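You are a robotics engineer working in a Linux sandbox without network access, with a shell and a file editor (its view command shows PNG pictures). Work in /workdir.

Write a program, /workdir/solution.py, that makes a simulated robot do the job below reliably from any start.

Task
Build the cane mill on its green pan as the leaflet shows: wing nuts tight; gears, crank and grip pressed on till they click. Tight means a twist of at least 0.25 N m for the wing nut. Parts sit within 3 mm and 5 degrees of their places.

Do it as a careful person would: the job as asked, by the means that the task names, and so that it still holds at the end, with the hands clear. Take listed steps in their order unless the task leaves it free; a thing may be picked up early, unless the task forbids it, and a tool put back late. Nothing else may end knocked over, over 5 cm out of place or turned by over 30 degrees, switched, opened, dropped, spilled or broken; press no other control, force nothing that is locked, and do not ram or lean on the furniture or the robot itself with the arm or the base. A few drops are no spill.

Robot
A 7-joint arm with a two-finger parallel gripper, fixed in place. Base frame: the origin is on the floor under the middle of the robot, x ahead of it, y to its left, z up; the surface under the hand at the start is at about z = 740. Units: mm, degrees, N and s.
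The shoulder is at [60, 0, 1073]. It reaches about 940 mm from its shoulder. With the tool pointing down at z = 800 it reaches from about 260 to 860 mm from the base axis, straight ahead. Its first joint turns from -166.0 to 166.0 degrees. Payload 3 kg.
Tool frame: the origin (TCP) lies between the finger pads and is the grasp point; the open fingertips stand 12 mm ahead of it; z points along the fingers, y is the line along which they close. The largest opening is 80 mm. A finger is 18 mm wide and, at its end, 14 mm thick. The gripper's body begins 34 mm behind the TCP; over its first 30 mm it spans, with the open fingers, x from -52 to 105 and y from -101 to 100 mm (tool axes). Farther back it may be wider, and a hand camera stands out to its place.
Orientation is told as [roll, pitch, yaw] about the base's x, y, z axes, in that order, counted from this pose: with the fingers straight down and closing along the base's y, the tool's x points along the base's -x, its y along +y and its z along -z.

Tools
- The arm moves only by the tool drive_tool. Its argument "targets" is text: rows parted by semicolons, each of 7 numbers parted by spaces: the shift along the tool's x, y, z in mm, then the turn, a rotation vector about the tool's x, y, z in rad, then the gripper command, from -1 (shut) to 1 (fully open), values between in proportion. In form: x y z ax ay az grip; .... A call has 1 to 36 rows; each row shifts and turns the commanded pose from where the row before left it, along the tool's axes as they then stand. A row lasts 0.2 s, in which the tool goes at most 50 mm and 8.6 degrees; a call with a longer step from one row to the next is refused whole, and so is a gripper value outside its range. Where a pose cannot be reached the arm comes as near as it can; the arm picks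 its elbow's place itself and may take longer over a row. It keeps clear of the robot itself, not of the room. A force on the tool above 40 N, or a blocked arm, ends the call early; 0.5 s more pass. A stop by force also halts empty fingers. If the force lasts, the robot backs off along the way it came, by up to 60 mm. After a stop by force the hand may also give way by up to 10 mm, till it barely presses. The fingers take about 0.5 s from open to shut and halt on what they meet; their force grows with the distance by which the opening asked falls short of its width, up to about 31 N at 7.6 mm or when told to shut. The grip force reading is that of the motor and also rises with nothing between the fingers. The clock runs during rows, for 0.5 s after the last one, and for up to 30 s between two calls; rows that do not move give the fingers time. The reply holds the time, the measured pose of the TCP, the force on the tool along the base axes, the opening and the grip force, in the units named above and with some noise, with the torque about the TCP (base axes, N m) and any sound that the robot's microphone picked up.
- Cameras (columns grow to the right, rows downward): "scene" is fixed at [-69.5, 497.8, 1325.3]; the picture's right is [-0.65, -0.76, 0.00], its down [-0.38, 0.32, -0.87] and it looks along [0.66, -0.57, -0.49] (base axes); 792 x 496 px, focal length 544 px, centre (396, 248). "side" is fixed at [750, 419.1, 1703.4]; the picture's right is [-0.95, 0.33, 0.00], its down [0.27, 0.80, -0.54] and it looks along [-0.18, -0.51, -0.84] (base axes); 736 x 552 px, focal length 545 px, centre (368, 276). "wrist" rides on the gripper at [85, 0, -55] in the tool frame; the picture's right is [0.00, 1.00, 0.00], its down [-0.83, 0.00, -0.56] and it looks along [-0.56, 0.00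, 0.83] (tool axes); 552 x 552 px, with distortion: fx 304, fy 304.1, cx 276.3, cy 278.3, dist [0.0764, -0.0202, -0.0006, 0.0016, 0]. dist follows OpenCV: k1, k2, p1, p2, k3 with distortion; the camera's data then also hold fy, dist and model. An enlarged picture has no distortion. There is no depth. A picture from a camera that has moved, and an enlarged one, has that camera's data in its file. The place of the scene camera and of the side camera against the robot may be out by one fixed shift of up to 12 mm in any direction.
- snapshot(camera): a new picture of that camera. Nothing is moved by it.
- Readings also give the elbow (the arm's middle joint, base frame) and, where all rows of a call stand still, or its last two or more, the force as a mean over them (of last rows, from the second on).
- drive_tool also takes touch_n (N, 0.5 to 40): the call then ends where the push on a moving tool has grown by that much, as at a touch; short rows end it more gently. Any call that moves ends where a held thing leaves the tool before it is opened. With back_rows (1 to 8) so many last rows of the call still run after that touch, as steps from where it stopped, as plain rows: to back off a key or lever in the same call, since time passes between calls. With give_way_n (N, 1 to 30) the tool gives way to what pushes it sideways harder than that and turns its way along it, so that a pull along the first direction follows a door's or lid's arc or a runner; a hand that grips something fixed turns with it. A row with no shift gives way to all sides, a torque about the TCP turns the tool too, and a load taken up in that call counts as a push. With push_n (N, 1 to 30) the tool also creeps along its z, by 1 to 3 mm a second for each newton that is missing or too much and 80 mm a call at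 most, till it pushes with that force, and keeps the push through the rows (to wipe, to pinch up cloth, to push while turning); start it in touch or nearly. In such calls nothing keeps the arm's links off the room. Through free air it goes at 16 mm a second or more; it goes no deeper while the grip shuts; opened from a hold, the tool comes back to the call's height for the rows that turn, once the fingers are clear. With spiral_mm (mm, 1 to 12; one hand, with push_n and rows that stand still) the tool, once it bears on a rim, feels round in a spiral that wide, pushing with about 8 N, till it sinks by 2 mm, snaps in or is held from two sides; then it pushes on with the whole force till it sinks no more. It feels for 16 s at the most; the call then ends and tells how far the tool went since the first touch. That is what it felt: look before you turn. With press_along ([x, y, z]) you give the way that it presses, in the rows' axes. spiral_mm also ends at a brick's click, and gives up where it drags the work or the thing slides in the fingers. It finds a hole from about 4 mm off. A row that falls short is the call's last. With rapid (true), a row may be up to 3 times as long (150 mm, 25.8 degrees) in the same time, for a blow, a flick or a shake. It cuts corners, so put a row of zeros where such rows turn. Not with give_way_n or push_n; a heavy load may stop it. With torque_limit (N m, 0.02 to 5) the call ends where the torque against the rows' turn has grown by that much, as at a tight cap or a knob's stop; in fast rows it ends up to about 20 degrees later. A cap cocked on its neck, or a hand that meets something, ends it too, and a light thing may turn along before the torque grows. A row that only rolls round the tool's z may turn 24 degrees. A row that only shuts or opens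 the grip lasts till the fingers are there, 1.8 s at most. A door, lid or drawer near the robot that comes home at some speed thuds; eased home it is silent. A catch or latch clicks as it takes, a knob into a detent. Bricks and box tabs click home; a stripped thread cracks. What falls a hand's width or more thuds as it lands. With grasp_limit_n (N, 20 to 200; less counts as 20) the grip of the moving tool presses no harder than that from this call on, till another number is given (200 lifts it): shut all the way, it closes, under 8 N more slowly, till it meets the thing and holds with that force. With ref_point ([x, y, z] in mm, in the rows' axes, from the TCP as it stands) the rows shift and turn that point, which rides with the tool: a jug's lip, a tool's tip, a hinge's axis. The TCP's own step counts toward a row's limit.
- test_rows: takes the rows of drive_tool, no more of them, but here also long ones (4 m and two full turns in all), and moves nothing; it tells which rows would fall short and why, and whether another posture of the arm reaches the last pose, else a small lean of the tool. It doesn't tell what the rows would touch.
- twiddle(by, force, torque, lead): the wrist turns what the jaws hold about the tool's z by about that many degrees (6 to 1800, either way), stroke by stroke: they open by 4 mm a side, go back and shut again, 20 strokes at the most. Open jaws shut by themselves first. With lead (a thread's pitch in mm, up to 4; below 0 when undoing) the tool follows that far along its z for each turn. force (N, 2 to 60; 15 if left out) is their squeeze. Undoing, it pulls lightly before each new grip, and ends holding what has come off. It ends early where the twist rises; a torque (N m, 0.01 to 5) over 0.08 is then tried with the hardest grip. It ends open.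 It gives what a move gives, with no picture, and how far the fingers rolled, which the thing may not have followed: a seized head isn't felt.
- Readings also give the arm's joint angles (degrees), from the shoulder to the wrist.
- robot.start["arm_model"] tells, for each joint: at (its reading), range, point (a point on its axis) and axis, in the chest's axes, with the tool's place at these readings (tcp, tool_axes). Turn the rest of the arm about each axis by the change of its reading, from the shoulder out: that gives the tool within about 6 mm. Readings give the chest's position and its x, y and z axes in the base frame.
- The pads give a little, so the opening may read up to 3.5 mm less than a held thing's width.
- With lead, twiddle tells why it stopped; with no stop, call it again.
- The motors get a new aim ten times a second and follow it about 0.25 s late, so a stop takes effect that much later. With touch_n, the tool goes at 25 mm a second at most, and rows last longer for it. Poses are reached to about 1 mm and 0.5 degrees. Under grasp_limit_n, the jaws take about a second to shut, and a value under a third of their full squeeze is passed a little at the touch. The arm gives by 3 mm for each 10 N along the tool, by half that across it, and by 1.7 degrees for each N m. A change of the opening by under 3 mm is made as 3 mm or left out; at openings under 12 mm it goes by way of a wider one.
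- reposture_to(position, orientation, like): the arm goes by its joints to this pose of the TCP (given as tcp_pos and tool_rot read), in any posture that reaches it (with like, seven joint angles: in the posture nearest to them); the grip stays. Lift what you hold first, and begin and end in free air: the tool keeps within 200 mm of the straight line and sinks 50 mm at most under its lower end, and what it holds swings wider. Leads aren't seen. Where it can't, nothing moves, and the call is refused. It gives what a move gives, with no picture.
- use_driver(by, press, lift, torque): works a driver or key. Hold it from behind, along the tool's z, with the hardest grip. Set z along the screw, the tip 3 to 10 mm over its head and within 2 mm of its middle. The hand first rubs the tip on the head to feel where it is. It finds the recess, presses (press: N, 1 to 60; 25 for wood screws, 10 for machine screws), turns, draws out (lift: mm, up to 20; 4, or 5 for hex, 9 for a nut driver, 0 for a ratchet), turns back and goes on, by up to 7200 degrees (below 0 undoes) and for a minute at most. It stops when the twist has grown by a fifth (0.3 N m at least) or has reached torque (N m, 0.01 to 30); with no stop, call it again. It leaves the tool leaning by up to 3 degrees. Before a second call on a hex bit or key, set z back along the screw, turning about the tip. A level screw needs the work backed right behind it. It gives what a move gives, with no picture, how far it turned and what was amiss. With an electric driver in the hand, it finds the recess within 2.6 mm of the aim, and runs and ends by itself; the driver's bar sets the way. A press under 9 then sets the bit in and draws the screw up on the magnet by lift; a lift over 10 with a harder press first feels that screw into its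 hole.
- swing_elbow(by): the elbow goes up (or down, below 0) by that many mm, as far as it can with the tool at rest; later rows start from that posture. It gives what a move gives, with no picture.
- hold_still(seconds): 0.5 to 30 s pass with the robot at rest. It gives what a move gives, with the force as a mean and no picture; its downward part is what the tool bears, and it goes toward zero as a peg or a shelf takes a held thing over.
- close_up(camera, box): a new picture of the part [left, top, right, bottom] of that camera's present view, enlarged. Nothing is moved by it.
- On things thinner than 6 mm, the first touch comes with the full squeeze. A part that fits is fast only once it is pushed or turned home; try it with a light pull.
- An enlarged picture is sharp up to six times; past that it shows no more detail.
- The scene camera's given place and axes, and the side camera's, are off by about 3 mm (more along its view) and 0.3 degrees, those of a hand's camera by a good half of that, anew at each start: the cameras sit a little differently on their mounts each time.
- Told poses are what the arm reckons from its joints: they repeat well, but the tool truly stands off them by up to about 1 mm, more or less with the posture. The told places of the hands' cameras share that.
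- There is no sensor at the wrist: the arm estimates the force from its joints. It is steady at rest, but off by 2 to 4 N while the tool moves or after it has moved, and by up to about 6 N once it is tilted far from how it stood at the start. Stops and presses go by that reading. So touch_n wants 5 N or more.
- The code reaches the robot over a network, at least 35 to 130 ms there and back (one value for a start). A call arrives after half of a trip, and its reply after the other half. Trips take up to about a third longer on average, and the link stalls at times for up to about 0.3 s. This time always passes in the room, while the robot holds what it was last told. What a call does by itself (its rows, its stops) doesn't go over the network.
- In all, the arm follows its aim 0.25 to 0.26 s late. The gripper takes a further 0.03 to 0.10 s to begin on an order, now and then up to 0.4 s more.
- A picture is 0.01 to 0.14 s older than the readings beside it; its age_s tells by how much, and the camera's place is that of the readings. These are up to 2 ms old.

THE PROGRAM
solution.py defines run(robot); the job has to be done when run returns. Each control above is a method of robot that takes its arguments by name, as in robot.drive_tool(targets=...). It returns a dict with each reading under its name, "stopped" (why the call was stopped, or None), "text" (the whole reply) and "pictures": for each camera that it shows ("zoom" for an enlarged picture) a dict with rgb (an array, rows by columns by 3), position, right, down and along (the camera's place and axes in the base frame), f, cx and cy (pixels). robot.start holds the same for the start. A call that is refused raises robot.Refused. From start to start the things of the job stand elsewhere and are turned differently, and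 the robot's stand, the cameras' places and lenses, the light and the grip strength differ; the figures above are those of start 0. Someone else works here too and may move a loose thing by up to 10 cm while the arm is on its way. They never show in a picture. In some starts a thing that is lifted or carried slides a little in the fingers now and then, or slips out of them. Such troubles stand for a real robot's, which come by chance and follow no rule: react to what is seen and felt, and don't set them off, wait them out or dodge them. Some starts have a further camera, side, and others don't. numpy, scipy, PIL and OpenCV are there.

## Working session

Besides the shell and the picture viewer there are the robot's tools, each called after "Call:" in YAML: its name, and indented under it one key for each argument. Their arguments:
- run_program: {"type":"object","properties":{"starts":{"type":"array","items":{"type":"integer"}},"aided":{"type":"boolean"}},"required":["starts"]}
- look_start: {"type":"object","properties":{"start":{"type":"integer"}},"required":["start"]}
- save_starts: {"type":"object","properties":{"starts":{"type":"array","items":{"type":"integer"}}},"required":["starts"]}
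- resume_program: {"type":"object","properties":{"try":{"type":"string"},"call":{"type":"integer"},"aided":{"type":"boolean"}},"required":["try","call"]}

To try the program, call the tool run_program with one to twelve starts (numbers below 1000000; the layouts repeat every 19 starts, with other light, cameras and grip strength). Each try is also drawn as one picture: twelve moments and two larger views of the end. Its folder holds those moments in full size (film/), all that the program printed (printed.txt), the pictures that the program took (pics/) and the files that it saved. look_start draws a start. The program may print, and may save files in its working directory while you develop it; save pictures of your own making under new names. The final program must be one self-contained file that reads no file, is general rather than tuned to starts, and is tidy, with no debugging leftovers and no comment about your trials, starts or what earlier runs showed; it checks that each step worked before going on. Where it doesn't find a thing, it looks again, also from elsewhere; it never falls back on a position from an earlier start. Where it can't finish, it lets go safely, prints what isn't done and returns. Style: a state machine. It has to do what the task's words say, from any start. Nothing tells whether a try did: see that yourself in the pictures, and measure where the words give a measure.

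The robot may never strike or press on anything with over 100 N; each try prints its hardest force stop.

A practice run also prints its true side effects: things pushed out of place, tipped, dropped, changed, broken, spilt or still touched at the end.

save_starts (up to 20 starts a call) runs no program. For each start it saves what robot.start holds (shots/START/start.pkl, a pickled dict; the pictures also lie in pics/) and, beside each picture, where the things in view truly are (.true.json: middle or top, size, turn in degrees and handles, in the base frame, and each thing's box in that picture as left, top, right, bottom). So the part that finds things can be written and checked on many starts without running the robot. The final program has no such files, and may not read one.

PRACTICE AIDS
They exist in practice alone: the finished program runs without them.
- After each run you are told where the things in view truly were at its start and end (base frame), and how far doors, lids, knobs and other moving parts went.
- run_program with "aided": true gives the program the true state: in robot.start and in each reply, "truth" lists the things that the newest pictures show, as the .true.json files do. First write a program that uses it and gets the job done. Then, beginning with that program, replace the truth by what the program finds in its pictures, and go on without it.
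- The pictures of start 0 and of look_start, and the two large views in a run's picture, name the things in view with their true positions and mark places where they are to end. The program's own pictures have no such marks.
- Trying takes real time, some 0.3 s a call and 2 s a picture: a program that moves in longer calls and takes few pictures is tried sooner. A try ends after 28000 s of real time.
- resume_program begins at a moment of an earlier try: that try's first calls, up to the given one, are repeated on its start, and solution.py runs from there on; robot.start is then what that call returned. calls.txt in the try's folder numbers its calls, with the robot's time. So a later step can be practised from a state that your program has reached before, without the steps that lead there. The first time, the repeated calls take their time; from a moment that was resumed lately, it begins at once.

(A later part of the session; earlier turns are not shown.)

```bash
cd /workdir && cat src/50_scene.py src/55_steps.py src/60_planning.py
```

```text
# ---------------------------------------------------------------- what stands where

class Thing:
    def __init__(self, kind, T):
        self.kind, self.shape, self.pose = kind, kind.shape, T
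        self.fitted = kind in (BASE, LEAFLET)

    @property
    def middle(self):
        return carry(self.pose, self.shape.middle)

    @property
    def corners(self):
        return carry(self.pose, self.shape.corners)


class Scene:
    """The things found so far, the table they stand on, and the one in the hand."""

    def __init__(self):
        self.things, self.held, self.in_hand = [], None, None
        self.floor, self.table = TABLE_Z, np.zeros((0, 1, 2), np.float32)

    def of(self, kind):
        return [t for t in self.things if t.kind is kind]

    def loose(self, kind):
        return [t for t in self.of(kind) if not t.fitted]

    def missing(self):
        return [kind for kind in KINDS if len(self.of(kind)) < kind.count]

    @property
    def mill(self):
        return self.of(BASE)[0].pose

    def cloud(self, skip, fine=True):
        """Points on everything but the skipped thing and the one in the hand."""
        spacing = {True: 4, False: 12}[fine]
        skins = [carry(t.pose, t.shape.skin(max(spacing, t.shape.radius // 25)))
                 for t in self.things if t is not skip and t is not self.held]
        points = np.vstack(skins + [np.zeros((0, 3))])
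        return points[points[:, 2] > self.floor + 3]

    def in_the_way(self, picture, skip=None):
        """The shapes that may hide something in the picture."""
        shapes = [(t.shape, t.pose) for t in self.things if t is not skip
                  and (t.middle - picture.eye) @ picture.camera[:3, 2] > 0]
        return shapes + [(finger_shape(round(picture.opening)), picture.tool)]

    def on_table(self, point):
        """How far inside the table's edge the point is."""
        return cv2.pointPolygonTest(self.table, (float(point[0]), float(point[1])), True)


# ---------------------------------------------------------------- the leaflet's steps

class Step:
    """One part and its place in the mill.

    entry is the height above the seat at which the part first meets what takes it, stop the height to which
    it slides freely, and drop the height at which it is let go. fussiness tells how much a leaning hand matters.
    A part that is pressed on has a shoulder: the opening and the height at which the fingertips bear on it.
    """

    def __init__(self, kind, at, entry, stop=0.0, drop=0.0, aside=0.0, fussiness=1.0, shoulder=None):
        self.kind, self.seat, self.entry, self.stop, self.drop = kind, shift(*at), entry, stop, drop
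        self.aside, self.fussiness, self.shoulder = aside, fussiness, shoulder
        self.rests = kind.rests[1:] if kind in (DRIVE_ROLLER, SIDE_ROLLER) else kind.rests[:3]
        self.tries = self.detours = 0
        self.thing = None


def leaflet_steps():
    sides = (-1, 1)
    return ([Step(STRAINER, (0, RING_Y, 30), 12), Step(DRIVE_ROLLER, (0, 0, 42.3), 12)]
            + [Step(SIDE_ROLLER, (side * BUSHING_X, 0, 42.3), 12, aside=side * 8) for side in sides]
            + [Step(SLEEVE, (side * STUD_X, 0, 40), 136, drop=10) for side in sides]
            + [Step(BRIDGE, (0, 0, 136), 72, fussiness=2)]
            + [Step(NUT, (side * STUD_X, 0, 155.7), 20, stop=8.5) for side in sides]
            + [Step(BRASS_GEAR, (0, 0, 157.2), 50, stop=2, fussiness=3, shoulder=(31, 10))]
            + [Step(STEEL_GEAR, (side * BUSHING_X, 0, 157.2), 25, stop=2, fussiness=3, shoulder=(31, 10)) for side in sides]
            + [Step(CRANK, (0, 0, 185.8), 22, stop=2, fussiness=3, shoulder=(18, 22)),
               Step(GRIP, (PIN_X, 0, 197.6), 30, stop=2, fussiness=3, shoulder=(0, 58))])


# ---------------------------------------------------------------- planning

STAND_OFF = 70.0
BACK_OFF = 45.0
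LIFT = 35.0
HOVER = 22.0
TRAVEL_ROOM = 22.0
REGRASP = 3.0

Move = collections.namedtuple("Move", "cost grasp width posture")


def tilts(tools):
    return np.degrees(np.arccos(np.clip(-tools[:, 2, 2], -1, 1)))


class Planner:
    """Chooses grasps, places and ways that the arm can reach and that keep the hand off everything."""

    def __init__(self, arm, scene):
        self.arm, self.scene, self.kinematics = arm, scene, arm.kinematics

    def room(self, tools, postures, widths, play, skip):
        """Clearance of the arm and the hand's body, and of the fingers, at each tool pose."""
        low, high = tools[:, :3, 3].min(0), tools[:, :3, 3].max(0)
        points = self.scene.cloud(skip)
        points = points[np.all((points > low - 210) & (points < high + 210), 1)]
        body, fingers = hand_clearance(tools, widths, play, points)
        body_height, finger_height = hand_height(tools, widths + play)
        joints, axes, _ = self.kinematics.forward(postures)
        elbow, wrist, across = joints[:, 3], joints[:, 5], axes[:, 5]
        balls = np.stack([wrist + t * (elbow - wrist) + s * across
                          for t, s in ((0, -60), (0, 60), (0.2, -55), (0.2, 55), (0.4, -30), (0.4, 30), (0.7, 0))]
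                         + [tools[:, :3, 3] - d * tools[:, :3, 2] for d in (170, 235)], 1)
        links = balls[..., 2] - self.scene.floor
        coarse = self.scene.cloud(skip, False)
        if len(coarse):
            near = cKDTree(coarse).query(balls, distance_upper_bound=100)[0]
            links = np.minimum(links, near)
        body = np.minimum.reduce([body, body_height - self.scene.floor, links.min(1) - 60])
        return body, np.minimum(fingers, finger_height - self.scene.floor)

    def opening(self, tool, posture, width, skip):
        """How wide the fingers may open around a thing of this width."""
        fingers = self.room(tool[None], posture[None], np.array([width + 8]), 16, skip)[1][0]
        return min(OPEN, width + (20 if fingers > 1 else 9))

    def rate(self, tools, widths, skip, ways):
        """Cost and posture of gripping at each tool pose; ways are the straight moves made from there."""
        cost, postures = np.full(len(tools), np.inf), np.zeros((len(tools), 7))
        body, fingers = hand_height(tools, widths + 8)
        i = np.flatnonzero((body > self.scene.floor + 3) & (fingers > self.scene.floor + 0.7))
        if len(i):
            postures[i], cost[i] = self.kinematics.solve(tools[i])
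        for way in ways:
            i = np.flatnonzero(np.isfinite(cost))
            if len(i):
                cost[i] = np.maximum(cost[i], self.kinematics.follow(way(tools[i]), postures[i])[1])
        i = np.flatnonzero(np.isfinite(cost))
        if len(i):
            body, fingers = self.room(tools[i], postures[i], widths[i], 8, skip)
            cost[i] = np.where((body > 3) & (fingers > 0.7), 0.5 * cost[i] + np.maximum(0, 15 - body) / 8
                               + np.maximum(0, 6 - fingers) / 10, np.inf)
        return cost, postures

    def rate_places(self, thing, tools, widths, lift, memory):
        """Cost and posture of letting go at each tool pose; the rows go with the widths."""
        shape = tools.shape[:2]
        tools, widths = tools.reshape(-1, 4, 4), np.repeat(widths, shape[1])
        keys = [(np.round(t[:3] * (20, 20, 20, 1)).astype(int).tobytes(), w) for t, w in zip(tools, widths)]
        new = list({key: i for i, key in enumerate(keys) if key not in memory}.values())
        if new:
            ways = [lambda t: shift(0, 0, lift) @ t, lambda t: t @ shift(0, 0, -BACK_OFF)]
            memory.update(zip((keys[i] for i in new), zip(*self.rate(tools[new], widths[new], thing, ways))))
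        cost, postures = zip(*(memory[key] for key in keys))
        return np.reshape(cost, shape), np.reshape(postures, (*shape, 7))

    @staticmethod
    def effort(kind, T, grasps, fussiness):
        """Reluctance to hold the thing at T with each grasp: for the hand's lean and the weight's leverage."""
        tools = T @ grasps
        lever = carry(T, kind.centre) - tools[:, :3, 3] - PAD_MIDDLE * tools[:, :3, 2]
        twist = kind.weight * np.abs(np.sum(np.cross(lever, Z) * tools[:, :3, 1], 1))
        cost = fussiness * (tilts(tools) / 45) ** 2 + twist / 80 + 3 * np.abs(tools[:, 2, 1])
        return np.where(tilts(tools) < 100, cost, np.inf)

    def best_move(self, thing, extra, settle, avoid, limit=np.inf):
        """The cheapest grasp by which the thing can be taken and put somewhere.

        extra is the least further cost of each of its grasps; settle(grasps, widths) gives the cost of reach and room.
        """
        grasps, widths, reluctance = thing.kind.grasps
        least = reluctance + self.effort(thing.kind, thing.pose, grasps, 0.8) + extra
        for grasp in avoid:
            least = least + 3 * np.exp(-np.linalg.norm((grasps - grasp)[:, :3] * (2, 2, 2, 0.1), axis=(1, 2)))
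        body, fingers = hand_height(thing.pose @ grasps, widths + 8)
        least[(body < self.scene.floor + 3) | (fingers < self.scene.floor + 0.7)] = np.inf
        order, best = np.argsort(least), None
        ways = [lambda t: shift(0, 0, LIFT) @ t, lambda t: t @ shift(0, 0, -STAND_OFF)]
        for first in range(0, len(order), 130):
            batch = order[first:first + 130]
            batch = batch[least[batch] + 0.3 < limit]
            if not len(batch):
                break
            take, postures = self.rate(thing.pose @ grasps[batch], widths[batch], thing, ways)
            usable = np.argsort(least[batch] + take)[:min(30, np.sum(least[batch] + take < limit))]
            batch, take, postures = batch[usable], take[usable], postures[usable]
            if len(batch):
                total = least[batch] - extra[batch] + take + settle(grasps[batch], widths[batch])[0]
                i = total.argmin()
                if total[i] < limit:
                    limit = total[i]
                    best = Move(limit, grasps[batch[i]], widths[batch[i]], postures[i])
        return best

    def fitting_effort(self, step, grasps):
        """Cost of fitting the step's part with each grasp, for each way up, before reach and room are counted."""
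        return np.array([self.effort(step.kind, self.scene.mill @ step.seat @ flip, grasps, step.fussiness)
                         for flip in step.kind.flips])

    def settle_in_mill(self, thing, step, grasps, widths, memory):
        """For each grasp the cost, the place and the posture of the best way to fit the thing."""
        kind, rows = step.kind, np.arange(len(grasps))
        spins = np.array(kind.spins)
        efforts = self.fitting_effort(step, grasps)
        places = self.scene.mill @ step.seat @ spins @ np.array(kind.flips)[efforts.argmin(0), None]
        cost, postures = self.rate_places(thing, raised(places, step.drop) @ grasps[:, None], widths,
                                          step.entry - step.drop + HOVER, memory)
        best = cost.argmin(1)
        return cost[rows, best] + efforts.min(0), places[rows, best], postures[rows, best]

    def table_effort(self, kind, T, grasps, widths):
        """Cost of holding the thing at T, just over a bare table, with each grasp."""
        body, fingers = hand_height(T @ grasps, widths + 8)
        return np.where((body > 1) & (fingers > 0.7), self.effort(kind, T, grasps, 0.8), np.inf)

    def stages(self, step):
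        """The poses in which the step's part can be let go on the table, and the cost still to come from each."""
        kind = step.kind
        grasps, widths, reluctance = kind.grasps
        rests, landings, leans = zip(*[(i, *landing) for i, rest in enumerate(step.rests) for landing in kind.landings(rest)])
        take = np.array([self.table_effort(kind, rest, grasps, widths) for rest in step.rests]) + reluctance
        put = np.array([self.table_effort(kind, raised(T, 2), grasps, widths) for T in landings])
        onward = self.fitting_effort(step, grasps).min(0)
        for _ in range(4):
            to_come = (take + onward).min(1)[list(rests)] + REGRASP + np.array(leans) / 40
            onward = np.minimum(onward, (put + to_come[:, None]).min(0))
        return np.array(landings), np.minimum(to_come, 50) + step.detours

    def free_spots(self, thing, count=3):
        """Easily reached spots on the table with room around them."""
        scene = self.scene
        spots = np.array([(r * math.cos(a), r * math.sin(a), scene.floor) for r in range(360, 700, 30)
                          for a in np.radians(np.arange(-110, 111, 4))])
        edge = np.array([scene.on_table(p) for p in spots])
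        points = scene.cloud(thing, False)
        room = cKDTree(points[:, :2]).query(spots[:, :2])[0] - thing.shape.radius
        cost = (np.maximum(0, 110 - room) / 20 + np.abs(np.linalg.norm(spots[:, :2], axis=1) - 470) / 150
                + np.linalg.norm(spots - thing.middle, axis=1) / 600 + np.maximum(0, 160 - edge) / 50)
        cost[(room < 10) | (edge < 60 + thing.shape.radius)] += 100
        chosen = []
        for _ in range(count):
            chosen.append(spots[cost.argmin()])
            cost[np.linalg.norm(spots - chosen[-1], axis=1) < 110] += 50
        return chosen

    def staging_effort(self, kind, stages, grasps, widths):
        return np.array([self.table_effort(kind, raised(T, 2), grasps, widths) + to_come for T, to_come in zip(*stages)])

    def settle_on_table(self, thing, stages, spots, grasps, widths, memory):
        """For each grasp the cost, the place and the posture of the best way to lay the thing down."""
        efforts, rows = self.staging_effort(thing.kind, stages, grasps, widths), np.arange(len(grasps))
        turns = np.array([pose(at=spot) @ turn(Z, yaw) for spot in spots for yaw in range(0, 360, 45)])
        places = turns @ stages[0][efforts.argmin(0), None]
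        cost, postures = self.rate_places(thing, raised(places, 3) @ grasps[:, None], widths, LIFT, memory)
        cost += np.repeat(np.arange(len(spots)), 8) * 0.3
        best = cost.argmin(1)
        return cost[rows, best] + efforts.min(0), places[rows, best], postures[rows, best]

    def transfer(self, thing, step, avoid):
        """The best next move for the thing, and whether it ends in the mill rather than on the table."""
        grasps, widths, _ = thing.kind.grasps
        memory, stages, spots = {}, self.stages(step), self.free_spots(thing)
        move = self.best_move(thing, self.fitting_effort(step, grasps).min(0),
                              lambda *holds: self.settle_in_mill(thing, step, *holds, memory), avoid)
        detour = self.best_move(thing, self.staging_effort(thing.kind, stages, grasps, widths).min(0),
                                lambda *holds: self.settle_on_table(thing, stages, spots, *holds, memory), avoid,
                                move.cost if move else np.inf)
        return (detour, False) if detour else (move, True)

    def destination(self, step, in_mill):
        """The place and posture for the thing as it sits in the hand: in the mill, or else on the table."""
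        thing = self.scene.held
        holds = inverse(self.scene.in_hand)[None], np.array([self.arm.opening])
        if in_mill:
            cost, places, postures = self.settle_in_mill(thing, step, *holds, {})
        else:
            cost, places, postures = self.settle_on_table(thing, self.stages(step), self.free_spots(thing), *holds, {})
        return (places[0], postures[0]) if np.isfinite(cost[0]) else None

    # ---- ways through free air

    def passing_room(self, tools, postures):
        """Clearance of the arm, the hand and what it holds, at each tool pose."""
        scene = self.scene
        room = np.minimum(*self.room(tools, postures, np.full(len(tools), self.arm.opening), 0, None))
        if scene.held:
            shape, points = scene.held.shape, scene.cloud(None)
            for i, T in enumerate(tools @ scene.in_hand):
                near = points[np.linalg.norm(points - carry(T, shape.middle), axis=1) < shape.radius + 30]
                room[i] = min(room[i], shape.distance(carry(inverse(T), near)).min(initial=30),
                              carry(T, shape.corners)[:, 2].min() - scene.floor)
        return room

    def way_room(self, postures):
        """By how much a way through these postures keeps the wanted room; near its ends less is wanted."""
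        track = [postures[0][None]]
        for a, b in zip(postures[:-1], postures[1:]):
            count = int(np.abs((b - a) * (800, 700, 500, 500, 300, 300, 130)).sum() / 22) + 2
            track.append(a + np.linspace(0, 1, count)[1:, None] * (b - a))
        track = np.vstack(track)
        tools = self.kinematics.forward(track)[2]
        room, wanted = self.passing_room(tools, track), np.full(len(tools), TRAVEL_ROOM)
        for end in (0, -1):
            away = np.linalg.norm(tools[:, :3, 3] - tools[end, :3, 3], axis=1)
            wanted = np.minimum(wanted, room[end] - 0.25 * abs(room[end]) - 1 + 0.12 * away)
        return (room - wanted).min()

    def lifted(self, tool, posture, level, inward):
        """The pose raised to the level and drawn toward the robot, farther if it is out of reach."""
        toward = unit(tool[:3, 3] * (-1, -1, 0))
        poses = np.array([pose(at=toward * (inward + more) + Z * max(0, level - tool[2, 3])) @ tool
                          for more in (0, 30, 60, 120, 200)])
        postures, strain = self.kinematics.follow(poses, np.tile(posture, (len(poses), 1)))
        usable = np.flatnonzero(np.isfinite(strain))
        return [(poses[usable[0]], postures[usable[0]])] if len(usable) else []

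    def low_ways(self, goal, posture):
        """Ways that keep a carried thing close over the table, and raise it only beside the goal."""
        here = self.arm.tool, self.arm.posture
        offsets = np.array([carry(turn(Z, a), (r, 0, 0)) for r in (110, 160, 210, 270) for a in range(0, 360, 20)])
        feet = goal[:3, 3] + offsets
        cost = (np.linalg.norm((feet - here[0][:3, 3])[:, :2], axis=1) + 2.5 * np.linalg.norm(offsets, axis=1)
                + 3 * np.maximum(0, np.abs(np.linalg.norm(feet[:, :2], axis=1) - 480) - 90))
        tops = np.array([pose(at=offset) @ goal for offset in offsets[np.argsort(cost)[:36]]])
        top_postures, strain = self.kinematics.follow(tops, np.tile(posture, (len(tops), 1)))
        for level in here[0][2, 3] + np.array([0, 30, 70]):
            if level < goal[2, 3] - 60:
                lows = raised(tops, level - goal[2, 3])
                low_postures, low_strain = self.kinematics.follow(lows, top_postures)
                clear = np.isfinite(strain + low_strain) & (self.passing_room(lows, low_postures) > TRAVEL_ROOM)
                start = self.lifted(*here, level, 0) if level > here[0][2, 3] else []
                for i in np.flatnonzero(clear)[:8:3]:
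                    yield start + [(lows[i], low_postures[i]), (tops[i], top_postures[i]), (goal, posture)]

    def high_ways(self, goal, posture):
        """Ways that rise, cross over and come down, the lowest first."""
        here = self.arm.tool, self.arm.posture
        low, high = sorted((here[0][2, 3], goal[2, 3]))
        top = max(high, self.scene.floor + 200)
        for level, inward in [(low, 0), (low + 50, 0), (high, 0), (high + 50, 0), (top + 50, 0), (top + 110, 0),
                              (top + 110, 120), (top + 190, 0), (top + 260, 120)]:
            yield [stop for end in (here, (goal, posture)) if level > end[0][2, 3] + 10 or inward
                   for stop in self.lifted(*end, level, inward)] + [(goal, posture)]

    def route(self, goal, posture):
        """The stops of the lowest way to the goal that keeps clear, or of the clearest one."""
        tried = []
        for stops in itertools.chain(self.low_ways(goal, posture) if self.scene.held else (), self.high_ways(goal, posture)):
            margin = self.way_room([self.arm.posture] + [q for _, q in stops])
            if margin >= 0:
                return stops
            tried.append((margin, stops))
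        log("  no clear route", max(t[0] for t in tried))
        return max(tried, key=lambda way: way[0])[1]

    def travel(self, goal, near):
        """Moves through free air to the goal, in a posture near the given one; tells whether it got there."""
        posture = self.kinematics.follow(goal, near[None])[0][0]
        return all(self.arm.repose(*stop) for stop in self.route(goal, posture))

    def viewpoint(self, targets, distance, toward=-Z, unlike=(), skip=None):
        """A tool pose and posture from which the camera sees the targets, looking nearly toward a direction."""
        turns = np.array([tool_pose((0, 0, 0), yaw, pitch, roll) for yaw in range(0, 360, 30)
                          for pitch in (-20, -5, 10, 22, 34) for roll in (-22, 0, 22)])
        looks = (turns @ self.arm.mount)[:, :3, 2]
        tools = np.tile(turns, (3, 1, 1))
        further = np.repeat([0, 70, 150], len(turns))
        looks = np.tile(looks, (3, 1))
        eyes = targets.mean(0) - looks * (distance + further)[:, None]
        tools[:, :3, 3] = eyes - (tools @ self.arm.mount)[:, :3, 3]
        cost = np.degrees(np.arccos(np.clip(looks @ unit(toward), -1, 1))) / 20 + further / 70
        for look in unlike:
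            cost += 4 * np.maximum(0, 1 - np.degrees(np.arccos(np.clip(looks @ look, -1, 1))) / 40)
        postures, strain = self.kinematics.solve(tools)
        cost += strain + np.abs(postures - self.arm.posture).max(1) / 2
        order = [i for i in np.argsort(cost)[:60] if np.isfinite(cost[i])]
        if not order:
            return None
        room = np.minimum(*self.room(tools[order], postures[order], np.full(len(order), OPEN), 0, None))
        order = np.array(order)[room > TRAVEL_ROOM][:20]
        for i in order:
            hidden = np.zeros(len(targets), bool)
            for thing in self.scene.things:
                if thing is not skip:
                    back = inverse(thing.pose)
                    hidden |= thing.shape.hides(carry(back, targets), carry(back, eyes[i]))
            cost[i] += 6 * hidden.mean()
        best = min(order, key=lambda i: cost[i], default=None)
        return None if best is None else (tools[best], postures[best])
```

```bash
cd /workdir && cat src/30_vision.py src/35_finding.py
```

```text
# ---------------------------------------------------------------- pictures

class Picture:
    """An undistorted picture with its camera's pose as told by the robot."""

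    def __init__(self, data, tool=None, opening=None, correction=None):
        axes = Rotation.from_matrix(np.column_stack([data["right"], data["down"], data["along"]]))
        self.told = pose(axes.as_matrix(), data["position"])
        self.camera = self.told if correction is None else self.told @ correction
        self.f, self.centre = data["f"], np.array([data["cx"], data["cy"]]) - 0.5
        self.tool, self.opening = tool, opening
        self.rgb = np.ascontiguousarray(data["rgb"])
        self.size = np.array(self.rgb.shape[1::-1])
        self._tones = None

    @property
    def eye(self):
        return self.camera[:3, 3]

    @property
    def tones(self):
        """Brightness and two colour differences of each pixel."""
        if self._tones is None:
            r, g, b = cv2.GaussianBlur(self.rgb.astype(np.float32), (0, 0), 0.9).transpose(2, 0, 1)
            self._tones = np.dstack([(r + 2 * g + b) / 4, r - g, b - g])
        return self._tones

    def project(self, points):
        local = (np.asarray(points) - self.eye) @ self.camera[:3, :3]
        return self.centre + self.f * local[..., :2] / np.maximum(local[..., 2:], 5.0)

    def shows(self, pixels, margin=0):
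        return np.all((pixels >= margin) & (pixels <= self.size - 1 - margin), -1)

    def ground(self, pixels, z):
        """Where the rays through these pixels meet the level z."""
        flat = (np.asarray(pixels, float) - self.centre) / self.f
        rays = flat @ self.camera[:3, :2].T + self.camera[:3, 2]
        return self.eye + rays * ((z - self.eye[2]) / np.minimum(rays[..., 2:], -1e-3))

    def silhouette(self, shape, T, colour=None):
        mask = np.zeros(self.rgb.shape[:2], np.uint8)
        for solid in shape.solids:
            if colour is None or solid.colour == colour:
                pixels = np.clip(self.project(carry(T, solid.corners)), -4000, 4000)
                cv2.fillConvexPoly(mask, cv2.convexHull((pixels * 8).astype(np.int32)), 1, shift=3)
        return mask


# ---------------------------------------------------------------- fitting shapes to edges

EDGE_WEIGHTS = np.array([1.0, 1.5, 1.5], np.float32)
EDGE_FLOOR = 0.009


class Trace:
    """The visible edge points of a shape in one picture, and the picture's edges beside them."""

    def __init__(self, picture, shape, T, reach, hiders=(), most=400):
        self.picture = picture
        eye = carry(inverse(T), picture.eye)
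        index = shape.contour(eye)
        pixels = picture.project(carry(T, shape.points[index]))
        index = index[picture.shows(pixels, 4)]
        if len(index) > 2 * most:
            index = index[np.linspace(0, len(index) - 1, 2 * most).astype(int)]
        index = index[~shape.hides(shape.points[index], eye)]
        self.unhidden = len(index)
        for other, place in hiders:
            back = inverse(place)
            index = index[~other.hides(carry(back @ T, shape.points[index]), carry(back, picture.eye))]
        world = carry(T, shape.points[index])
        pixels = picture.project(world)
        along = picture.project(world + shape.tangents[index] @ T[:3, :3].T) - pixels
        scale = picture.f / np.maximum((world - picture.eye) @ picture.camera[:3, 2], 5.0)
        keep = np.linalg.norm(along, axis=1) > 0.15 * scale
        self.index, self.pixels, self.scale = index[keep], pixels[keep], scale[keep]
        self.points = shape.points[self.index]
        along = unit(along[keep])
        self.across = along[:, ::-1] * (1, -1)
        self.found, self.strength = np.zeros((2, len(self.index), 3))
        if len(self.index):
            self._search(along, reach)

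    def _search(self, along, reach):
        """Finds the three clearest edges across each point, as offsets in pixels."""
        half = int(np.clip(reach * np.median(self.scale), 3, 60)) + 2
        steps = np.arange(-half, half + 1)
        profile = 0
        for side in (-1.5, 0, 1.5):
            grid = (self.pixels + side * along)[:, None] + steps[:, None] * self.across[:, None]
            profile = profile + cv2.remap(self.picture.tones, grid.astype(np.float32), None,
                                          cv2.INTER_LINEAR, borderMode=cv2.BORDER_REPLICATE)
        slope = np.linalg.norm((profile[:, 2:] - profile[:, :-2]) * EDGE_WEIGHTS, axis=2) / 6
        before, here, after = slope[:, :-2], slope[:, 1:-1], slope[:, 2:]
        contrast = here / (profile[:, 2:-2, 0] / 3 + 30)
        grain = 1.5 * np.percentile(slope, 25, axis=1, keepdims=True)
        peaks = np.where((here > before) & (here >= after) & (here > grain) & (contrast > EDGE_FLOOR), contrast, 0)
        offsets = steps[2:-2] + (before - after) / np.minimum(2 * (before - 2 * here + after), -1e-9)
        best = np.argsort(-peaks, 1)[:, :3]
        self.found = np.take_along_axis(offsets, best, 1)
        self.strength = np.minimum(np.take_along_axis(peaks, best, 1) / (4 * EDGE_FLOOR), 1)

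    def offsets(self, pixels):
        return np.sum((pixels - self.pixels) * self.across, -1)

    def misfit(self, T, width):
        """Distance (mm) of each point from the edge that suits it best, and that edge's weight."""
        error = (self.offsets(self.picture.project(carry(T, self.points)))[:, None] - self.found)
        error = error / self.scale[:, None]
        width = np.maximum(width, 0.6 / self.scale)[:, None]
        weight = self.strength / (1 + (error / width) ** 2) ** 2
        rows, best = np.arange(len(error)), weight.argmax(1)
        return error[rows, best], weight[rows, best]

    def gradient(self, T):
        """How each misfit changes with a shift of its point, in the base frame."""
        rays = carry(T, self.points) - self.picture.eye
        axes = self.picture.camera[:3, :3]
        across = self.across @ axes[:, :2].T
        return across - np.outer(np.sum(across * rays, 1) / (rays @ axes[:, 2]), axes[:, 2])


ON_TABLE = (1e3, 1e3, 0.5, 0.3, 0.3, 1e3)
FREE = (1e3, 1e3, 1e3, 1e3, 1e3, 1e3)


def fit(shape, T, pictures, slack=ON_TABLE, reaches=(6, 3, 1.5), hiders=lambda picture: (), axes=np.eye(3)):
    """Pose of a shape that lays its edges on those of the pictures, and how well it does (0 to 1).

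    slack tells how far (mm, degrees) the pose is expected to lie from T, along and about the axes.
    """
    start, traces = T, []
    spread = np.minimum(slack, (60, 60, 60, 60, 60, 60)) * np.repeat([1, math.pi / 180], 3)
    prior = np.kron(np.eye(2), axes.T) / spread[:, None]
    for reach in reaches:
        traces = [Trace(p, shape, T, reach, hiders(p)) for p in pictures]
        traces = [t for t in traces if len(t.index)]
        if not traces:
            return T, 0.0
        for width in reach * np.array([0.7, 0.5, 0.35, 0.25, 0.2]):
            middle = carry(T, shape.middle)
            drift = np.r_[middle - carry(start, shape.middle), unscrew(T @ inverse(start))[3:]]
            H, g = prior.T @ prior, prior.T @ prior @ drift
            for trace in traces:
                error, weight = trace.misfit(T, width)
                push = trace.gradient(T)
                J = np.hstack([push, np.cross(carry(T, trace.points) - middle, push)])
                weight = weight * min(1.0, 100 / len(weight)) / (0.5 + width) ** 2
                H, g = H + J.T @ (J * weight[:, None]), g + J.T @ (error * weight)
            T = about(middle, screw(-np.linalg.solve(H, g))) @ T
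    return T, agreement(traces, T)


def agreement(traces, T):
    weights = np.concatenate([t.misfit(T, 0.8)[1] for t in traces])
    return float(weights.sum() / (len(weights) + 10))


# ---------------------------------------------------------------- telling things by their colour

def chroma(rgb):
    """Logarithms of red over green, blue over green, and green."""
    r, g, b = np.log(cv2.GaussianBlur(rgb.astype(np.float32), (0, 0), 1.0) + 4).transpose(2, 0, 1)
    return r - g, b - g, g


def table_tint(picture, tint=(0.08, -0.2), spans=(0.14, 0.06)):
    """The colour of the table in this picture, sought near the given one."""
    a, b, _ = chroma(picture.rgb[::3, ::3])
    for span in spans:
        near = (np.abs(a - tint[0]) < 0.7 * span) & (np.abs(b - tint[1]) < span)
        if near.mean() > 0.1:
            tint = np.median(a[near]), np.median(b[near])
    return tint


def colours(picture, tint):
    """The material that each pixel shows. Steel mirrors the table, so fine detail counts as steel too."""
    tint = table_tint(picture, tint, (0.06,))
    a, b, light = chroma(picture.rgb)
    a, b = a - tint[0], b - tint[1]
    detail = np.abs(light - cv2.GaussianBlur(light, (0, 0), 2.5 * math.sqrt(picture.f / 320)))
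    dark = light < np.percentile(light[::4, ::4], 80) - 1.1
    return np.select([a < -0.13, (a > 0.12) & (a > 0.03 - 0.7 * b), (a > 0.08) & (a > -0.42 * b) & (b < -0.13),
                      b < -0.33, (b > 0.07) | (detail > 0.06) | dark],
                     [GREEN, RED, PALE, BRASS, GREY], TABLE).astype(np.uint8)


def grown(mask, pixels):
    size = 2 * int(round(pixels)) + 1
    return cv2.dilate(mask.astype(np.uint8), cv2.getStructuringElement(cv2.MORPH_ELLIPSE, (size, size))) > 0


class Sighting:
    """A picture sorted into materials, without what known things cover."""

    def __init__(self, picture, tint, known):
        self.picture = picture
        self.labels = colours(picture, tint)
        self.covered = np.zeros(self.labels.shape, bool)
        for shape, T in known:
            self.cover(shape, T)

    def cover(self, shape, T):
        distance = np.linalg.norm(carry(T, shape.middle) - self.picture.eye)
        margin = min(3.5 * self.picture.f / distance, self.picture.f / 80)
        self.covered |= grown(self.picture.silhouette(shape, T), margin)

    def table_outline(self):
        """Corners, in the picture, of the largest stretch of bare table."""
        bare = cv2.morphologyEx((self.labels == TABLE).astype(np.uint8), cv2.MORPH_OPEN, np.ones((9, 9), np.uint8))
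        outlines = cv2.findContours(bare, cv2.RETR_EXTERNAL, cv2.CHAIN_APPROX_SIMPLE)[0]
        wide = [o for o in outlines if cv2.contourArea(o) > 0.15 * max(map(cv2.contourArea, outlines))]
        return cv2.convexHull(np.vstack(wide)) if wide else None

    def patches(self, colour, within):
        """Pixels of each patch of this colour that no known thing explains, the largest first."""
        mask = (self.labels == colour) & ~self.covered & within
        if colour == GREY:
            mask &= ~grown(np.isin(self.labels, (RED, PALE, GREEN, BRASS)), 2)
            mask &= grown(~grown(~grown(mask, 1), 4), 8)
        count, parts = cv2.connectedComponents(grown(mask, self.picture.f / 130).astype(np.uint8))
        found = []
        for index in range(1, count):
            pixels = np.argwhere((parts == index) & mask)[:, ::-1]
            distance = np.linalg.norm(self.picture.ground(pixels.mean(0), TABLE_Z) - self.picture.eye)
            if len(pixels) * (distance / self.picture.f) ** 2 > (70 if colour == GREY else 200):
                found.append(pixels)
        return sorted(found, key=len, reverse=True)

    def share(self, solid, T):
        """How much of the solid lies in the picture and is not covered."""
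        pixels = self.picture.project(carry(T, solid.skin(6)))
        columns, rows = pixels[self.picture.shows(pixels)].astype(int).T
        return np.sum(~self.covered[rows, columns]) / len(pixels)

    def _votes(self, colour):
        """What each pixel says for a thing of this colour being over it, and against one ending beside it."""
        same = (self.labels == colour) & ~self.covered
        bare = (self.labels == TABLE) & ~self.covered
        return np.where(same, 1, np.where(bare, 0 if colour == GREY else -1, 0.2)).astype(np.float32), same

    def match(self, kind, T):
        """How well the colours agree with the thing at T (1 at best)."""
        inside = self.picture.silhouette(kind.shape, T, kind.colour) > 0
        seen = inside & ~self.covered
        if seen.sum() < max(20, 0.3 * inside.sum()):
            return 0.0
        votes, same = self._votes(kind.colour)
        whole, width = self.picture.silhouette(kind.shape, T), math.sqrt(inside.sum()) / 12
        halo = grown(whole, 2 * width + 2) & ~grown(whole, width)
        return float(votes[seen].mean() - 0.6 * same[halo].sum() / (halo.sum() + 1))

    def guesses(self, kind, patch, floor):
        """Poses of the kind, lying at the height floor, that lay its colour over the patch."""
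        picture, shape = self.picture, kind.shape
        distance = np.linalg.norm(picture.ground(patch.mean(0), floor) - picture.eye)
        shrink = min(1.0, distance / picture.f / max(shape.radius / 25, 1.5))
        pad = int(2.2 * shape.radius * picture.f / distance * shrink) + 4
        votes, same = (cv2.copyMakeBorder(cv2.resize(m.astype(np.float32), None, fx=shrink, fy=shrink,
                                                     interpolation=cv2.INTER_AREA), *[pad] * 4, cv2.BORDER_CONSTANT)
                       for m in self._votes(kind.colour))
        solids = [s for s in shape.solids if s.colour == kind.colour]
        spots = np.round((patch + 0.5) * shrink - 0.5).astype(int) + pad
        low, high = spots.min(0) - pad // 5, spots.max(0) + pad // 5
        window = np.s_[max(low[1] - pad, 0):high[1] + pad + 1, max(low[0] - pad, 0):high[0] + pad + 1]
        corner = np.maximum(low - pad, 0)
        found = []
        for rest in kind.rests:
            anchor = carry(rest, solids[0].corners.mean(0))
            foot = picture.ground(patch.mean(0), floor + anchor[2])
            scored = []
            for yaw in kind.yaws(rest):
                T = pose(at=foot) @ turn(Z, yaw) @ pose(at=-anchor) @ rest
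                inside = np.zeros((2 * pad + 1, 2 * pad + 1), np.uint8)
                for solid in solids:
                    pixels = (picture.project(carry(T, solid.corners)) - patch.mean(0)) * shrink + pad
                    cv2.fillConvexPoly(inside, cv2.convexHull((pixels * 8).astype(np.int32)), 1, shift=3)
                halo = grown(inside, 3) & ~grown(inside, 1)
                score = (cv2.matchTemplate(votes[window], inside / np.float32(inside.sum() + 1), cv2.TM_CCORR)
                         - 0.6 * cv2.matchTemplate(same[window], halo / np.float32(halo.sum() + 1), cv2.TM_CCORR))
                _, best, _, where = cv2.minMaxLoc(score)
                moved = picture.ground((corner + where + 0.5) / shrink - 0.5, foot[2]) - foot
                scored.append((best, pose(at=moved) @ T))
            found += [s for i, s in enumerate(scored)
                      if s[0] >= max(scored[i - 1][0], scored[(i + 1) % len(scored)][0]) or kind.colour == GREY]
        found.sort(key=lambda s: -s[0])
        return [T for score, T in found[:8] if score > max(0.2, found[0][0] - 0.25)]
```

```bash
cd /workdir && cat src/70_eyes.py src/80_build.py
```

```text
# ---------------------------------------------------------------- looking

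FOUND = 0.45
LEANING = (1e3, 1e3, 15, 15, 15, 1e3)
IN_FINGERS = (4, 1, 4, 0.6, 6, 3)


class Eyes:
    """Finds things with the hand's camera and keeps the scene up to date."""

    def __init__(self, arm, scene, planner):
        self.arm, self.scene, self.planner = arm, scene, planner
        self.tint, self.doubts = None, []

    def sighting(self, picture, skip=None):
        self.tint = self.tint or table_tint(picture)
        return Sighting(picture, self.tint, self.scene.in_the_way(picture, skip))

    def fit(self, shape, T, pictures, slack, reaches, skip=None, **more):
        return fit(shape, T, pictures, slack, reaches, lambda p: self.scene.in_the_way(p, skip), **more)

    def view(self, targets, distance, **wishes):
        """Takes the camera to where it sees the targets; tells whether it got there."""
        place = self.planner.viewpoint(np.reshape(targets, (-1, 3)), distance, **wishes)
        return place is not None and self.planner.travel(*place)

    def station(self, azimuth, radius, height, pitch):
        """Takes the camera high over the table, looking away from the robot; tells whether it got there."""
        eye = carry(turn(Z, azimuth), (radius, 0, self.scene.floor + height))
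        tool = tool_pose((0, 0, 0), azimuth, pitch)
        tool = pose(at=eye - (tool @ self.arm.mount)[:3, 3]) @ tool
        postures, strain = self.arm.kinematics.solve(tool)
        return np.isfinite(strain[0]) and self.planner.travel(tool, postures[0])

    def scan(self, kinds=KINDS, sure=0.58):
        """Looks at all that is in view: forgets loose things that have left, and adds those that are missing."""
        scene, picture = self.scene, self.arm.photo()
        for thing in [t for t in scene.things if not t.fitted and t is not scene.held]:
            if self.has_left(thing, picture):
                log("  left", thing.kind.name, thing.middle)
                scene.things.remove(thing)
        sighting = self.sighting(picture)
        outline = sighting.table_outline()
        if outline is None:
            return
        within = cv2.fillConvexPoly(np.zeros(picture.rgb.shape[:2], np.uint8), outline, 1) > 0
        corners = picture.ground(outline[:, 0], scene.floor)[:, None, :2].astype(np.float32)
        scene.table = cv2.convexHull(np.vstack([scene.table, corners[np.linalg.norm(corners[:, 0], axis=1) < 1300]]))
        for colour in (GREEN, RED, PALE, BRASS, GREY):
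            tried = np.zeros_like(within)
            while wanted := [kind for kind in scene.missing() if kind.colour == colour and kind in kinds]:
                patches = sighting.patches(colour, within & ~tried)
                if not patches:
                    break
                spot = picture.ground(patches[0].mean(0), scene.floor + 40)
                near = np.linalg.norm(spot[:2]) < 1100 and scene.on_table(spot) > 20
                thing = near and self.recognise(sighting, patches[0], wanted, sure)
                if thing:
                    scene.things.append(thing)
                    sighting.cover(thing.shape, thing.pose)
                else:
                    tried[patches[0][:, 1], patches[0][:, 0]] = True
                    self.doubts += [(colour, picture.ground(patches[0].mean(0), scene.floor + 15))] * int(near)

    def settle_doubts(self):
        """Looks from nearby at the patches that were not recognised, as long as things of their colour are missing."""
        scene, doubts, seen = self.scene, self.doubts, []
        self.doubts = []
        for colour, spot in sorted(doubts, key=lambda doubt: np.linalg.norm(doubt[1][:2])):
            wanted = any(kind.colour == colour for kind in scene.missing())
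            taken = any(t.shape.distance(carry(inverse(t.pose), spot[None]))[0] < 8 for t in scene.things)
            if wanted and not taken and all(np.linalg.norm(spot - other) > 50 for other in seen):
                seen.append(spot)
                log("  doubt", colour, spot)
                if self.view(spot, 300):
                    self.scan(sure=FOUND)
        self.doubts = []

    def has_left(self, thing, picture):
        """Whether the picture shows bare table where the thing was."""
        if not picture.shows(picture.project(thing.middle), 30):
            return False
        sighting = self.sighting(picture, thing)
        inside = picture.silhouette(thing.shape, thing.pose, thing.kind.colour) > 0
        seen = inside & ~sighting.covered
        if seen.sum() < max(60, 0.5 * inside.sum()):
            return False
        if np.mean(sighting.labels[seen] == TABLE) < (0.6 if thing.kind.colour == GREY else 0.3):
            return False
        return self.fit(thing.shape, thing.pose, [picture], ON_TABLE, (5, 2.5), thing)[1] < 0.35

    def recognise(self, sighting, patch, kinds, sure):
        """The thing, of one of the kinds, that a patch of colour belongs to."""
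        scene, picture = self.scene, sighting.picture
        guesses = [(kind, T) for kind in kinds for T in sighting.guesses(kind, patch, scene.floor)]
        if not guesses or not picture.shows(patch, 2).all():
            return None
        close = self.arm.photo(np.vstack([carry(T, kind.shape.corners) for kind, T in guesses]))
        detail = self.sighting(close)

        def judge(kind, T, reach):
            slack = (1e3, 1e3, 5, 0.3, 0.3, 1e3) if kind is SLEEVE else ON_TABLE
            T, edges = self.fit(kind.shape, T, [close], slack, (reach, reach / 2, 2))
            return edges + 0.5 * detail.match(kind, T) - 0.08 * (T[2, 2] < -0.5), edges, kind, T

        found = [judge(kind, T, max(5.0, kind.shape.radius / 12)) for kind, T in guesses]
        _, _, kind, T = max(found, key=lambda f: f[0])
        body = carry(T, kind.shape.solids[0].corners.mean(0))
        found += [judge(kind, about(body, turn(Z, yaw)) @ T, 4) for yaw in (180, 8, -8)]
        merit, edges, kind, T = max(found, key=lambda f: f[0])
        shown = detail.share(kind.shape.solids[0], T)
        log("  recognise", kind.name, merit, edges, carry(T, kind.shape.middle).round(), shown)
        sure = 0.3 if kind is BASE else sure
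        whole = shown > (0.9 if kind.shape.radius > 100 else 0.4 if edges > 0.7 else 0.7)
        return Thing(kind, T) if edges > sure - 0.05 and merit > sure + 0.35 and whole else None

    def find_leaflet(self, ahead):
        """Seeks the leaflet, which faces the robot, by its drawings; tells whether it was found."""
        shape, picture = LEAFLET.shape, self.arm.photo()
        sighting = self.sighting(picture)
        ink = np.isin(sighting.labels, (RED, PALE, GREEN, BRASS)) & ~sighting.covered
        ink = cv2.GaussianBlur(ink.astype(np.float32), (0, 0), 1.5)
        drawings, points = Shape(shape.solids[2:]), shape.solids[0].skin(12)
        away = drawings.distance(points)
        inked, blank = points[away < 2][::4], points[away > 9][::18]
        points = np.vstack([inked, blank])
        weights = np.r_[np.full(len(inked), 1 / len(inked)), np.full(len(blank), -1.5 / len(blank))]
        feet = carry(turn(Z, ahead), [(x, y, self.scene.floor) for x in range(600, 1200, 8) for y in range(-448, 449, 8)])
        guesses = []
        for facing in (turn(Z, ahead - 90 + yaw) for yaw in range(-36, 37, 4)):
            pixels = picture.project(feet[:, None] + carry(facing, points)).astype(np.float32)
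            scores = cv2.remap(ink, pixels, None, cv2.INTER_NEAREST) @ weights
            guesses.append((scores.max(), pose(at=feet[scores.argmax()]) @ facing))
        guesses.sort(key=lambda guess: -guess[0])
        T, edges = max((self.fit(shape, T, [picture], ON_TABLE, (10, 5, 3)) for _, T in guesses[:5]), key=lambda f: f[1])
        log("  leaflet", guesses[0][0], edges, T[:3, 3], heading(T[:, 0]))
        if guesses[0][0] > 0.2 and edges > 0.35:
            self.scene.things.append(Thing(LEAFLET, T))
        return bool(self.scene.of(LEAFLET))

    def calibrate(self):
        """Views the base from several sides to learn how the camera sits on the hand; tells how well that fits."""
        base, pictures = self.scene.of(BASE)[0], []
        targets = carry(base.pose, [(x, y, 50) for x in (-70, 70) for y in (-70, 20)])
        for distance, toward in ((230, (0, 0.3, -1)), (260, (0.7, 0, -1)), (420, (0, 0.1, -1)),
                                 (260, (-0.7, 0, -1)), (250, (0, 0.9, -1))):
            if self.view(targets, distance, toward=base.pose[:3, :3] @ toward, skip=base):
                pictures.append(self.arm.photo(carry(base.pose, [(x, y, z) for x in (-150, 150) for y, z in ((-95, 30), (20, 150))])))
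        if len(pictures) < 3:
            return 0.0
        T, correction = base.pose, self.arm.correction
        prior = 1 / np.array([1e3, 1e3, 1e3, 0.002, 0.002, 1e3, 2, 2, 3, 0.005, 0.005, 0.005]) ** 2
        for reach in (5, 3, 2, 1.5, 1.5):
            traces = [Trace(p, BASE_EDGES, T, reach, self.scene.in_the_way(p, base), 800) for p in pictures]
            for width in reach * np.array([0.6, 0.4, 0.3]):
                H = np.diag(prior)
                g = prior * np.r_[0, 0, 0, np.cross(Z, T[:3, 2]), unscrew(correction)]
                for trace in traces:
                    error, weight = trace.misfit(T, width)
                    push, points, camera = trace.gradient(T), carry(T, trace.points), trace.picture.camera
                    J = np.hstack([push, np.cross(points - T[:3, 3], push), -push @ camera[:3, :3],
                                   -np.cross(points - camera[:3, 3], push) @ camera[:3, :3]])
                    weight = weight * 60 / (len(weight) + 60)
                    H, g = H + J.T @ (J * weight[:, None]), g + J.T @ (error * weight)
                step = -np.linalg.solve(H, g)
                T, correction = about(T[:3, 3], screw(step[:6])) @ T, correction @ screw(step[6:])
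                for picture in pictures:
                    picture.camera = picture.told @ correction
        base.pose, self.arm.correction = pose(turn(Z, heading(T[:, 0]))[:3, :3], T[:3, 3]), correction
        self.scene.floor = T[2, 3]
        return agreement(traces, T)

    def refresh(self, thing, reach=5.0, slack=ON_TABLE, more=()):
        """Fits the thing anew from where the camera is; gives the pose, how well it fits, and the picture."""
        picture = self.arm.photo(thing.corners)
        return (*self.fit(thing.shape, thing.pose, [picture, *more], slack, (reach, reach / 2, 1.2), thing), picture)

    def check_held(self, also=None):
        """Measures how the held thing sits in the fingers; gives how well it fits, and the picture."""
        scene, tool = self.scene, self.arm.tool
        thing = scene.held
        thing.pose = tool @ scene.in_hand
        picture = self.arm.photo(thing.corners if also is None else np.vstack([thing.corners, also]))
        pads, best = carry(tool, (0, 0, PAD_MIDDLE)), (thing.pose, 0.0)
        for droop in (0, 8, -8, 18, -18, 30, -30, 45, -45, 60, -60, 75, -75):
            found = self.fit(thing.shape, about(pads, turn(tool[:3, 1], droop)) @ thing.pose, [picture], IN_FINGERS,
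                             (5, 2.5, 1.2), thing, axes=tool[:3, :3])
            best = max(best, found, key=lambda f: f[1])
            if best[1] > 0.62:
                break
        if best[1] > 0.35:
            thing.pose = best[0]
            scene.in_hand = inverse(tool) @ thing.pose
        return best[1], picture

    def check_mill(self, picture):
        """Corrects the mill's place by a picture that shows some of it."""
        scene, base = self.scene, self.scene.of(BASE)[0]
        T, edges = self.fit(BASE_EDGES, base.pose, [picture], (1.5, 1.5, 0.5, 0.05, 0.05, 0.3), (3, 1.5, 1), base)
        log("  mill", edges, unscrew(inverse(base.pose) @ T)[[0, 1, 2, 5]] * (1, 1, 1, 57.3))
        return T if edges > FOUND else base.pose


# ---------------------------------------------------------------- the job

HOVER = 14.0
PITCH = 1.5
TIGHT = 0.7


class Build:
    """The job as a state machine: each state is a method that returns the next one."""

    def __init__(self, robot):
        self.arm, self.scene = Arm(robot), Scene()
        self.planner = Planner(self.arm, self.scene)
        self.eyes = Eyes(self.arm, self.scene, self.planner)
        self.todo, self.avoid = leaflet_steps(), []
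        self.thing = self.move = self.place = self.in_mill = None

    @property
    def step(self):
        return self.todo[0]

    def run(self, state=None):
        state = state or self.find_mill
        while state:
            log("STATE", state.__name__, self.step.kind.name if self.todo else "")
            checkpoint(self, state)
            state = state()

    # ---- getting to know the table

    def find_mill(self):
        for azimuth in (0, -44, 44, -88, 88, -22, 22, -66, 66):
            if self.eyes.station(azimuth, 380, 470, 12):
                self.eyes.scan([BASE])
            if self.scene.of(BASE):
                return self.survey
        return self.give_up

    def survey(self):
        eyes, ahead = self.eyes, heading(self.scene.mill[:, 1])
        for azimuth in (0, -20, 20):
            if eyes.station(ahead + azimuth, 380, 450, -15) and eyes.find_leaflet(ahead):
                break
        for azimuth in (-44, -22, 0, 22, 44):
            if eyes.station(ahead + azimuth, 380, 470, 12):
                eyes.scan()
        eyes.settle_doubts()
        log("missing", [k.name for k in self.scene.missing()])
        if eyes.calibrate() < FOUND:
            return self.give_up
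        log("calibrated", unscrew(self.arm.correction) * (1, 1, 1, 573, 573, 573), self.scene.mill[:3, 3])
        return self.choose

    # ---- taking a part

    def choose(self):
        if not self.todo:
            return None
        step = self.step
        step.tries += 1
        if step.tries > 5:
            return self.give_up
        options = [(*self.planner.transfer(thing, step, self.avoid), thing) for thing in self.scene.loose(step.kind)]
        options = [option for option in options if option[0]]
        if not options:
            return self.give_up
        self.move, self.in_mill, self.thing = min(options, key=lambda option: option[0].cost)
        log("  move", self.move.cost, self.in_mill, "grasp at", self.move.grasp[:3, 3], "w", self.move.width, "tilts", tilts(np.array([self.thing.pose, self.move.place]) @ self.move.grasp))
        return self.approach

    def approach(self):
        arm, thing, move = self.arm, self.thing, self.move
        take = thing.pose @ move.grasp
        start = take @ shift(0, 0, -STAND_OFF)
        arm.grip(self.planner.opening(take, move.take_posture, move.width, thing))
        if not self.planner.travel(start, arm.kinematics.follow(start, move.take_posture[None])[0][0]):
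            self.avoid.append(move.grasp)
            return self.choose
        T, edges, _ = self.eyes.refresh(thing)
        log("  refresh", edges, carry(T, thing.shape.middle) - thing.middle)
        if edges < FOUND:
            return self.give_up
        thing.pose = T
        return self.grasp

    def grasp(self):
        arm, thing, move = self.arm, self.thing, self.move
        take = thing.pose @ move.grasp
        arm.line(take @ shift(0, 0, -30), 100)
        there = arm.line(take, 25, touch_n=10)
        log("  at grasp", there, arm.stopped, unscrew(inverse(take) @ arm.tool)[:3], arm.force)
        arm.grip(0)
        log("  width", arm.opening, move.width, arm.reply["grip_force"], arm.force)
        self.scene.held, self.scene.in_hand = thing, inverse(arm.tool) @ thing.pose
        arm.line(raised(arm.aim, 35), 80)
        before = self.scene.in_hand
        edges, _ = self.eyes.check_held()
        log("  lifted", arm.opening, edges, unscrew(self.scene.in_hand @ inverse(before)) * (1, 1, 1, 57.3, 57.3, 57.3), arm.force)
        return self.carry

    # ---- fitting it

    def holding(self, place):
        """The tool pose that brings the held part to a place."""
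        return place @ inverse(self.scene.in_hand)

    def carry(self):
        arm, move = self.arm, self.move
        self.place = move.place
        above = self.holding(raised(self.place, (self.step.entry if self.in_mill else 0) + HOVER + 10))
        if self.in_mill:
            above = pose(at=self.scene.mill[:3, 0] * self.step.aside) @ above
        ok = self.planner.travel(above, arm.kinematics.follow(above, move.place_posture[None])[0][0])
        log("  carried", ok, arm.opening, arm.force)
        return self.align if self.in_mill else self.set_down

    def set_down(self):
        arm = self.arm
        edges, _ = self.eyes.check_held()
        arm.line(self.holding(raised(self.place, 8)), 80)
        arm.line(self.holding(raised(self.place, -3)), 15, touch_n=6)
        log("  set down", edges, arm.stopped, (arm.tool @ self.scene.in_hand)[2, 3] - self.place[2, 3], arm.force)
        self.let_go()
        return self.choose

    def let_go(self):
        arm, thing = self.arm, self.thing
        arm.grip(self.move.width + 10)
        thing.pose, self.scene.held = self.place, None
        arm.line(arm.aim @ shift(0, 0, -45), 100)

    def align(self):
        arm, step = self.arm, self.step
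        before = self.scene.in_hand
        edges, picture = self.eyes.check_held(carry(self.place, self.thing.shape.corners))
        log("  held", edges, unscrew(self.scene.in_hand @ inverse(before)) * (1, 1, 1, 57.3, 57.3, 57.3))
        self.eyes.check_mill(picture)
        arm.line(self.holding(raised(self.place, step.entry + 5)), 60)
        arm.stay(2)
        log("  hover", arm.force, unscrew(inverse(arm.aim) @ arm.tool)[:3])
        return self.insert

    def height(self):
        """How far the held part is above its place."""
        return carry(self.arm.tool @ self.scene.in_hand, self.thing.shape.middle)[2] - carry(self.place, self.thing.shape.middle)[2]

    def insert(self):
        arm, step = self.arm, self.step
        arm.line(self.holding(raised(self.place, step.drop or -4)), 20, touch_n=10)
        log("  inserted", str(arm.stopped)[:18], self.height(), arm.force, arm.torque)
        self.eyes.arm.photo(self.thing.corners)
        return {None: self.release, "thread": self.thread, "press": self.press}[step.fastening]

    def thread(self):
        """Turns the nut down stroke by stroke, looking at it after each, until it is tight on the bridge."""
        arm, nut = self.arm, self.thing
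        nut.pose, self.scene.held = arm.tool @ self.scene.in_hand, None
        for _ in range(24):
            before, stroke = arm.tool, min(300, 108 - math.degrees(arm.posture[6]))
            arm.roll(stroke, 12, PITCH * stroke / 360, torque_limit=TIGHT)
            tight = "torque" in (arm.stopped or "")
            turned = heading(arm.tool[:, 0]) - heading(before[:, 0])
            arm.grip(58)
            guess = about(nut.pose[:3, 3], turn(Z, turned)) @ raised(nut.pose, arm.tool[2, 3] - before[2, 3])
            picture = arm.photo(carry(guess, nut.shape.corners))
            nut.pose, edges = max((self.eyes.fit(nut.shape, guess @ turn(Z, slip), [picture], (2, 2, 3, 1, 1, 20), (3, 1.5, 1), nut)
                                   for slip in ((0, 15, 30, 45) if tight else (0,))), key=lambda f: f[1])
            height = nut.pose[2, 3] - self.place[2, 3]
            log("  stroke", stroke, tight, edges, nut.pose[:3, 3] - self.place[:3, 3], heading(nut.pose[:, 0]), arm.tool[:3, 3] - nut.pose[:3, 3])
            if tight and height < 1.5:
                self.place = nut.pose
                arm.line(raised(arm.aim, 45), 100)
                return self.check
            back = wrap(heading(arm.tool[:, 0]) - heading(nut.pose[:, 0]), 180)
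            arm.roll(back - 180 * (math.degrees(arm.posture[6]) + back > -15), 23)
            arm.line(tool_pose(nut.pose[:3, 3] + 15 * Z, heading(-arm.tool[:, 0])), 50)
            arm.grip(0)
        return self.give_up

    def press(self):
        arm = self.arm
        for force in (15, 22, 30):
            arm.stay(8, push_n=force, press_along=(-arm.aim[2, :3]).tolist())
            log("  pressed", force, str(arm.stopped)[:60], self.height(), arm.force, [l for l in arm.reply["text"].split("\n") if "click" in l], list(arm.reply)[-6:])
        arm.line(raised(arm.aim, 0), 10)
        arm.line(raised(arm.aim, 6), 10)
        log("  eased", self.height(), arm.force)
        return self.release

    def release(self):
        self.let_go()
        return self.check

    def check(self):
        thing = self.thing
        T, edges, _ = self.eyes.refresh(thing, 4, (4, 4, 4, 3, 3, 6))
        log("  check", edges, unscrew(inverse(self.place) @ T) * (1, 1, 1, 57.3, 57.3, 57.3))
        thing.fitted = True
        self.todo.pop(0)
        self.avoid = []
        return self.choose

    def give_up(self):
        print("Not done:", ", ".join(step.kind.name for step in self.todo))
        return None
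```

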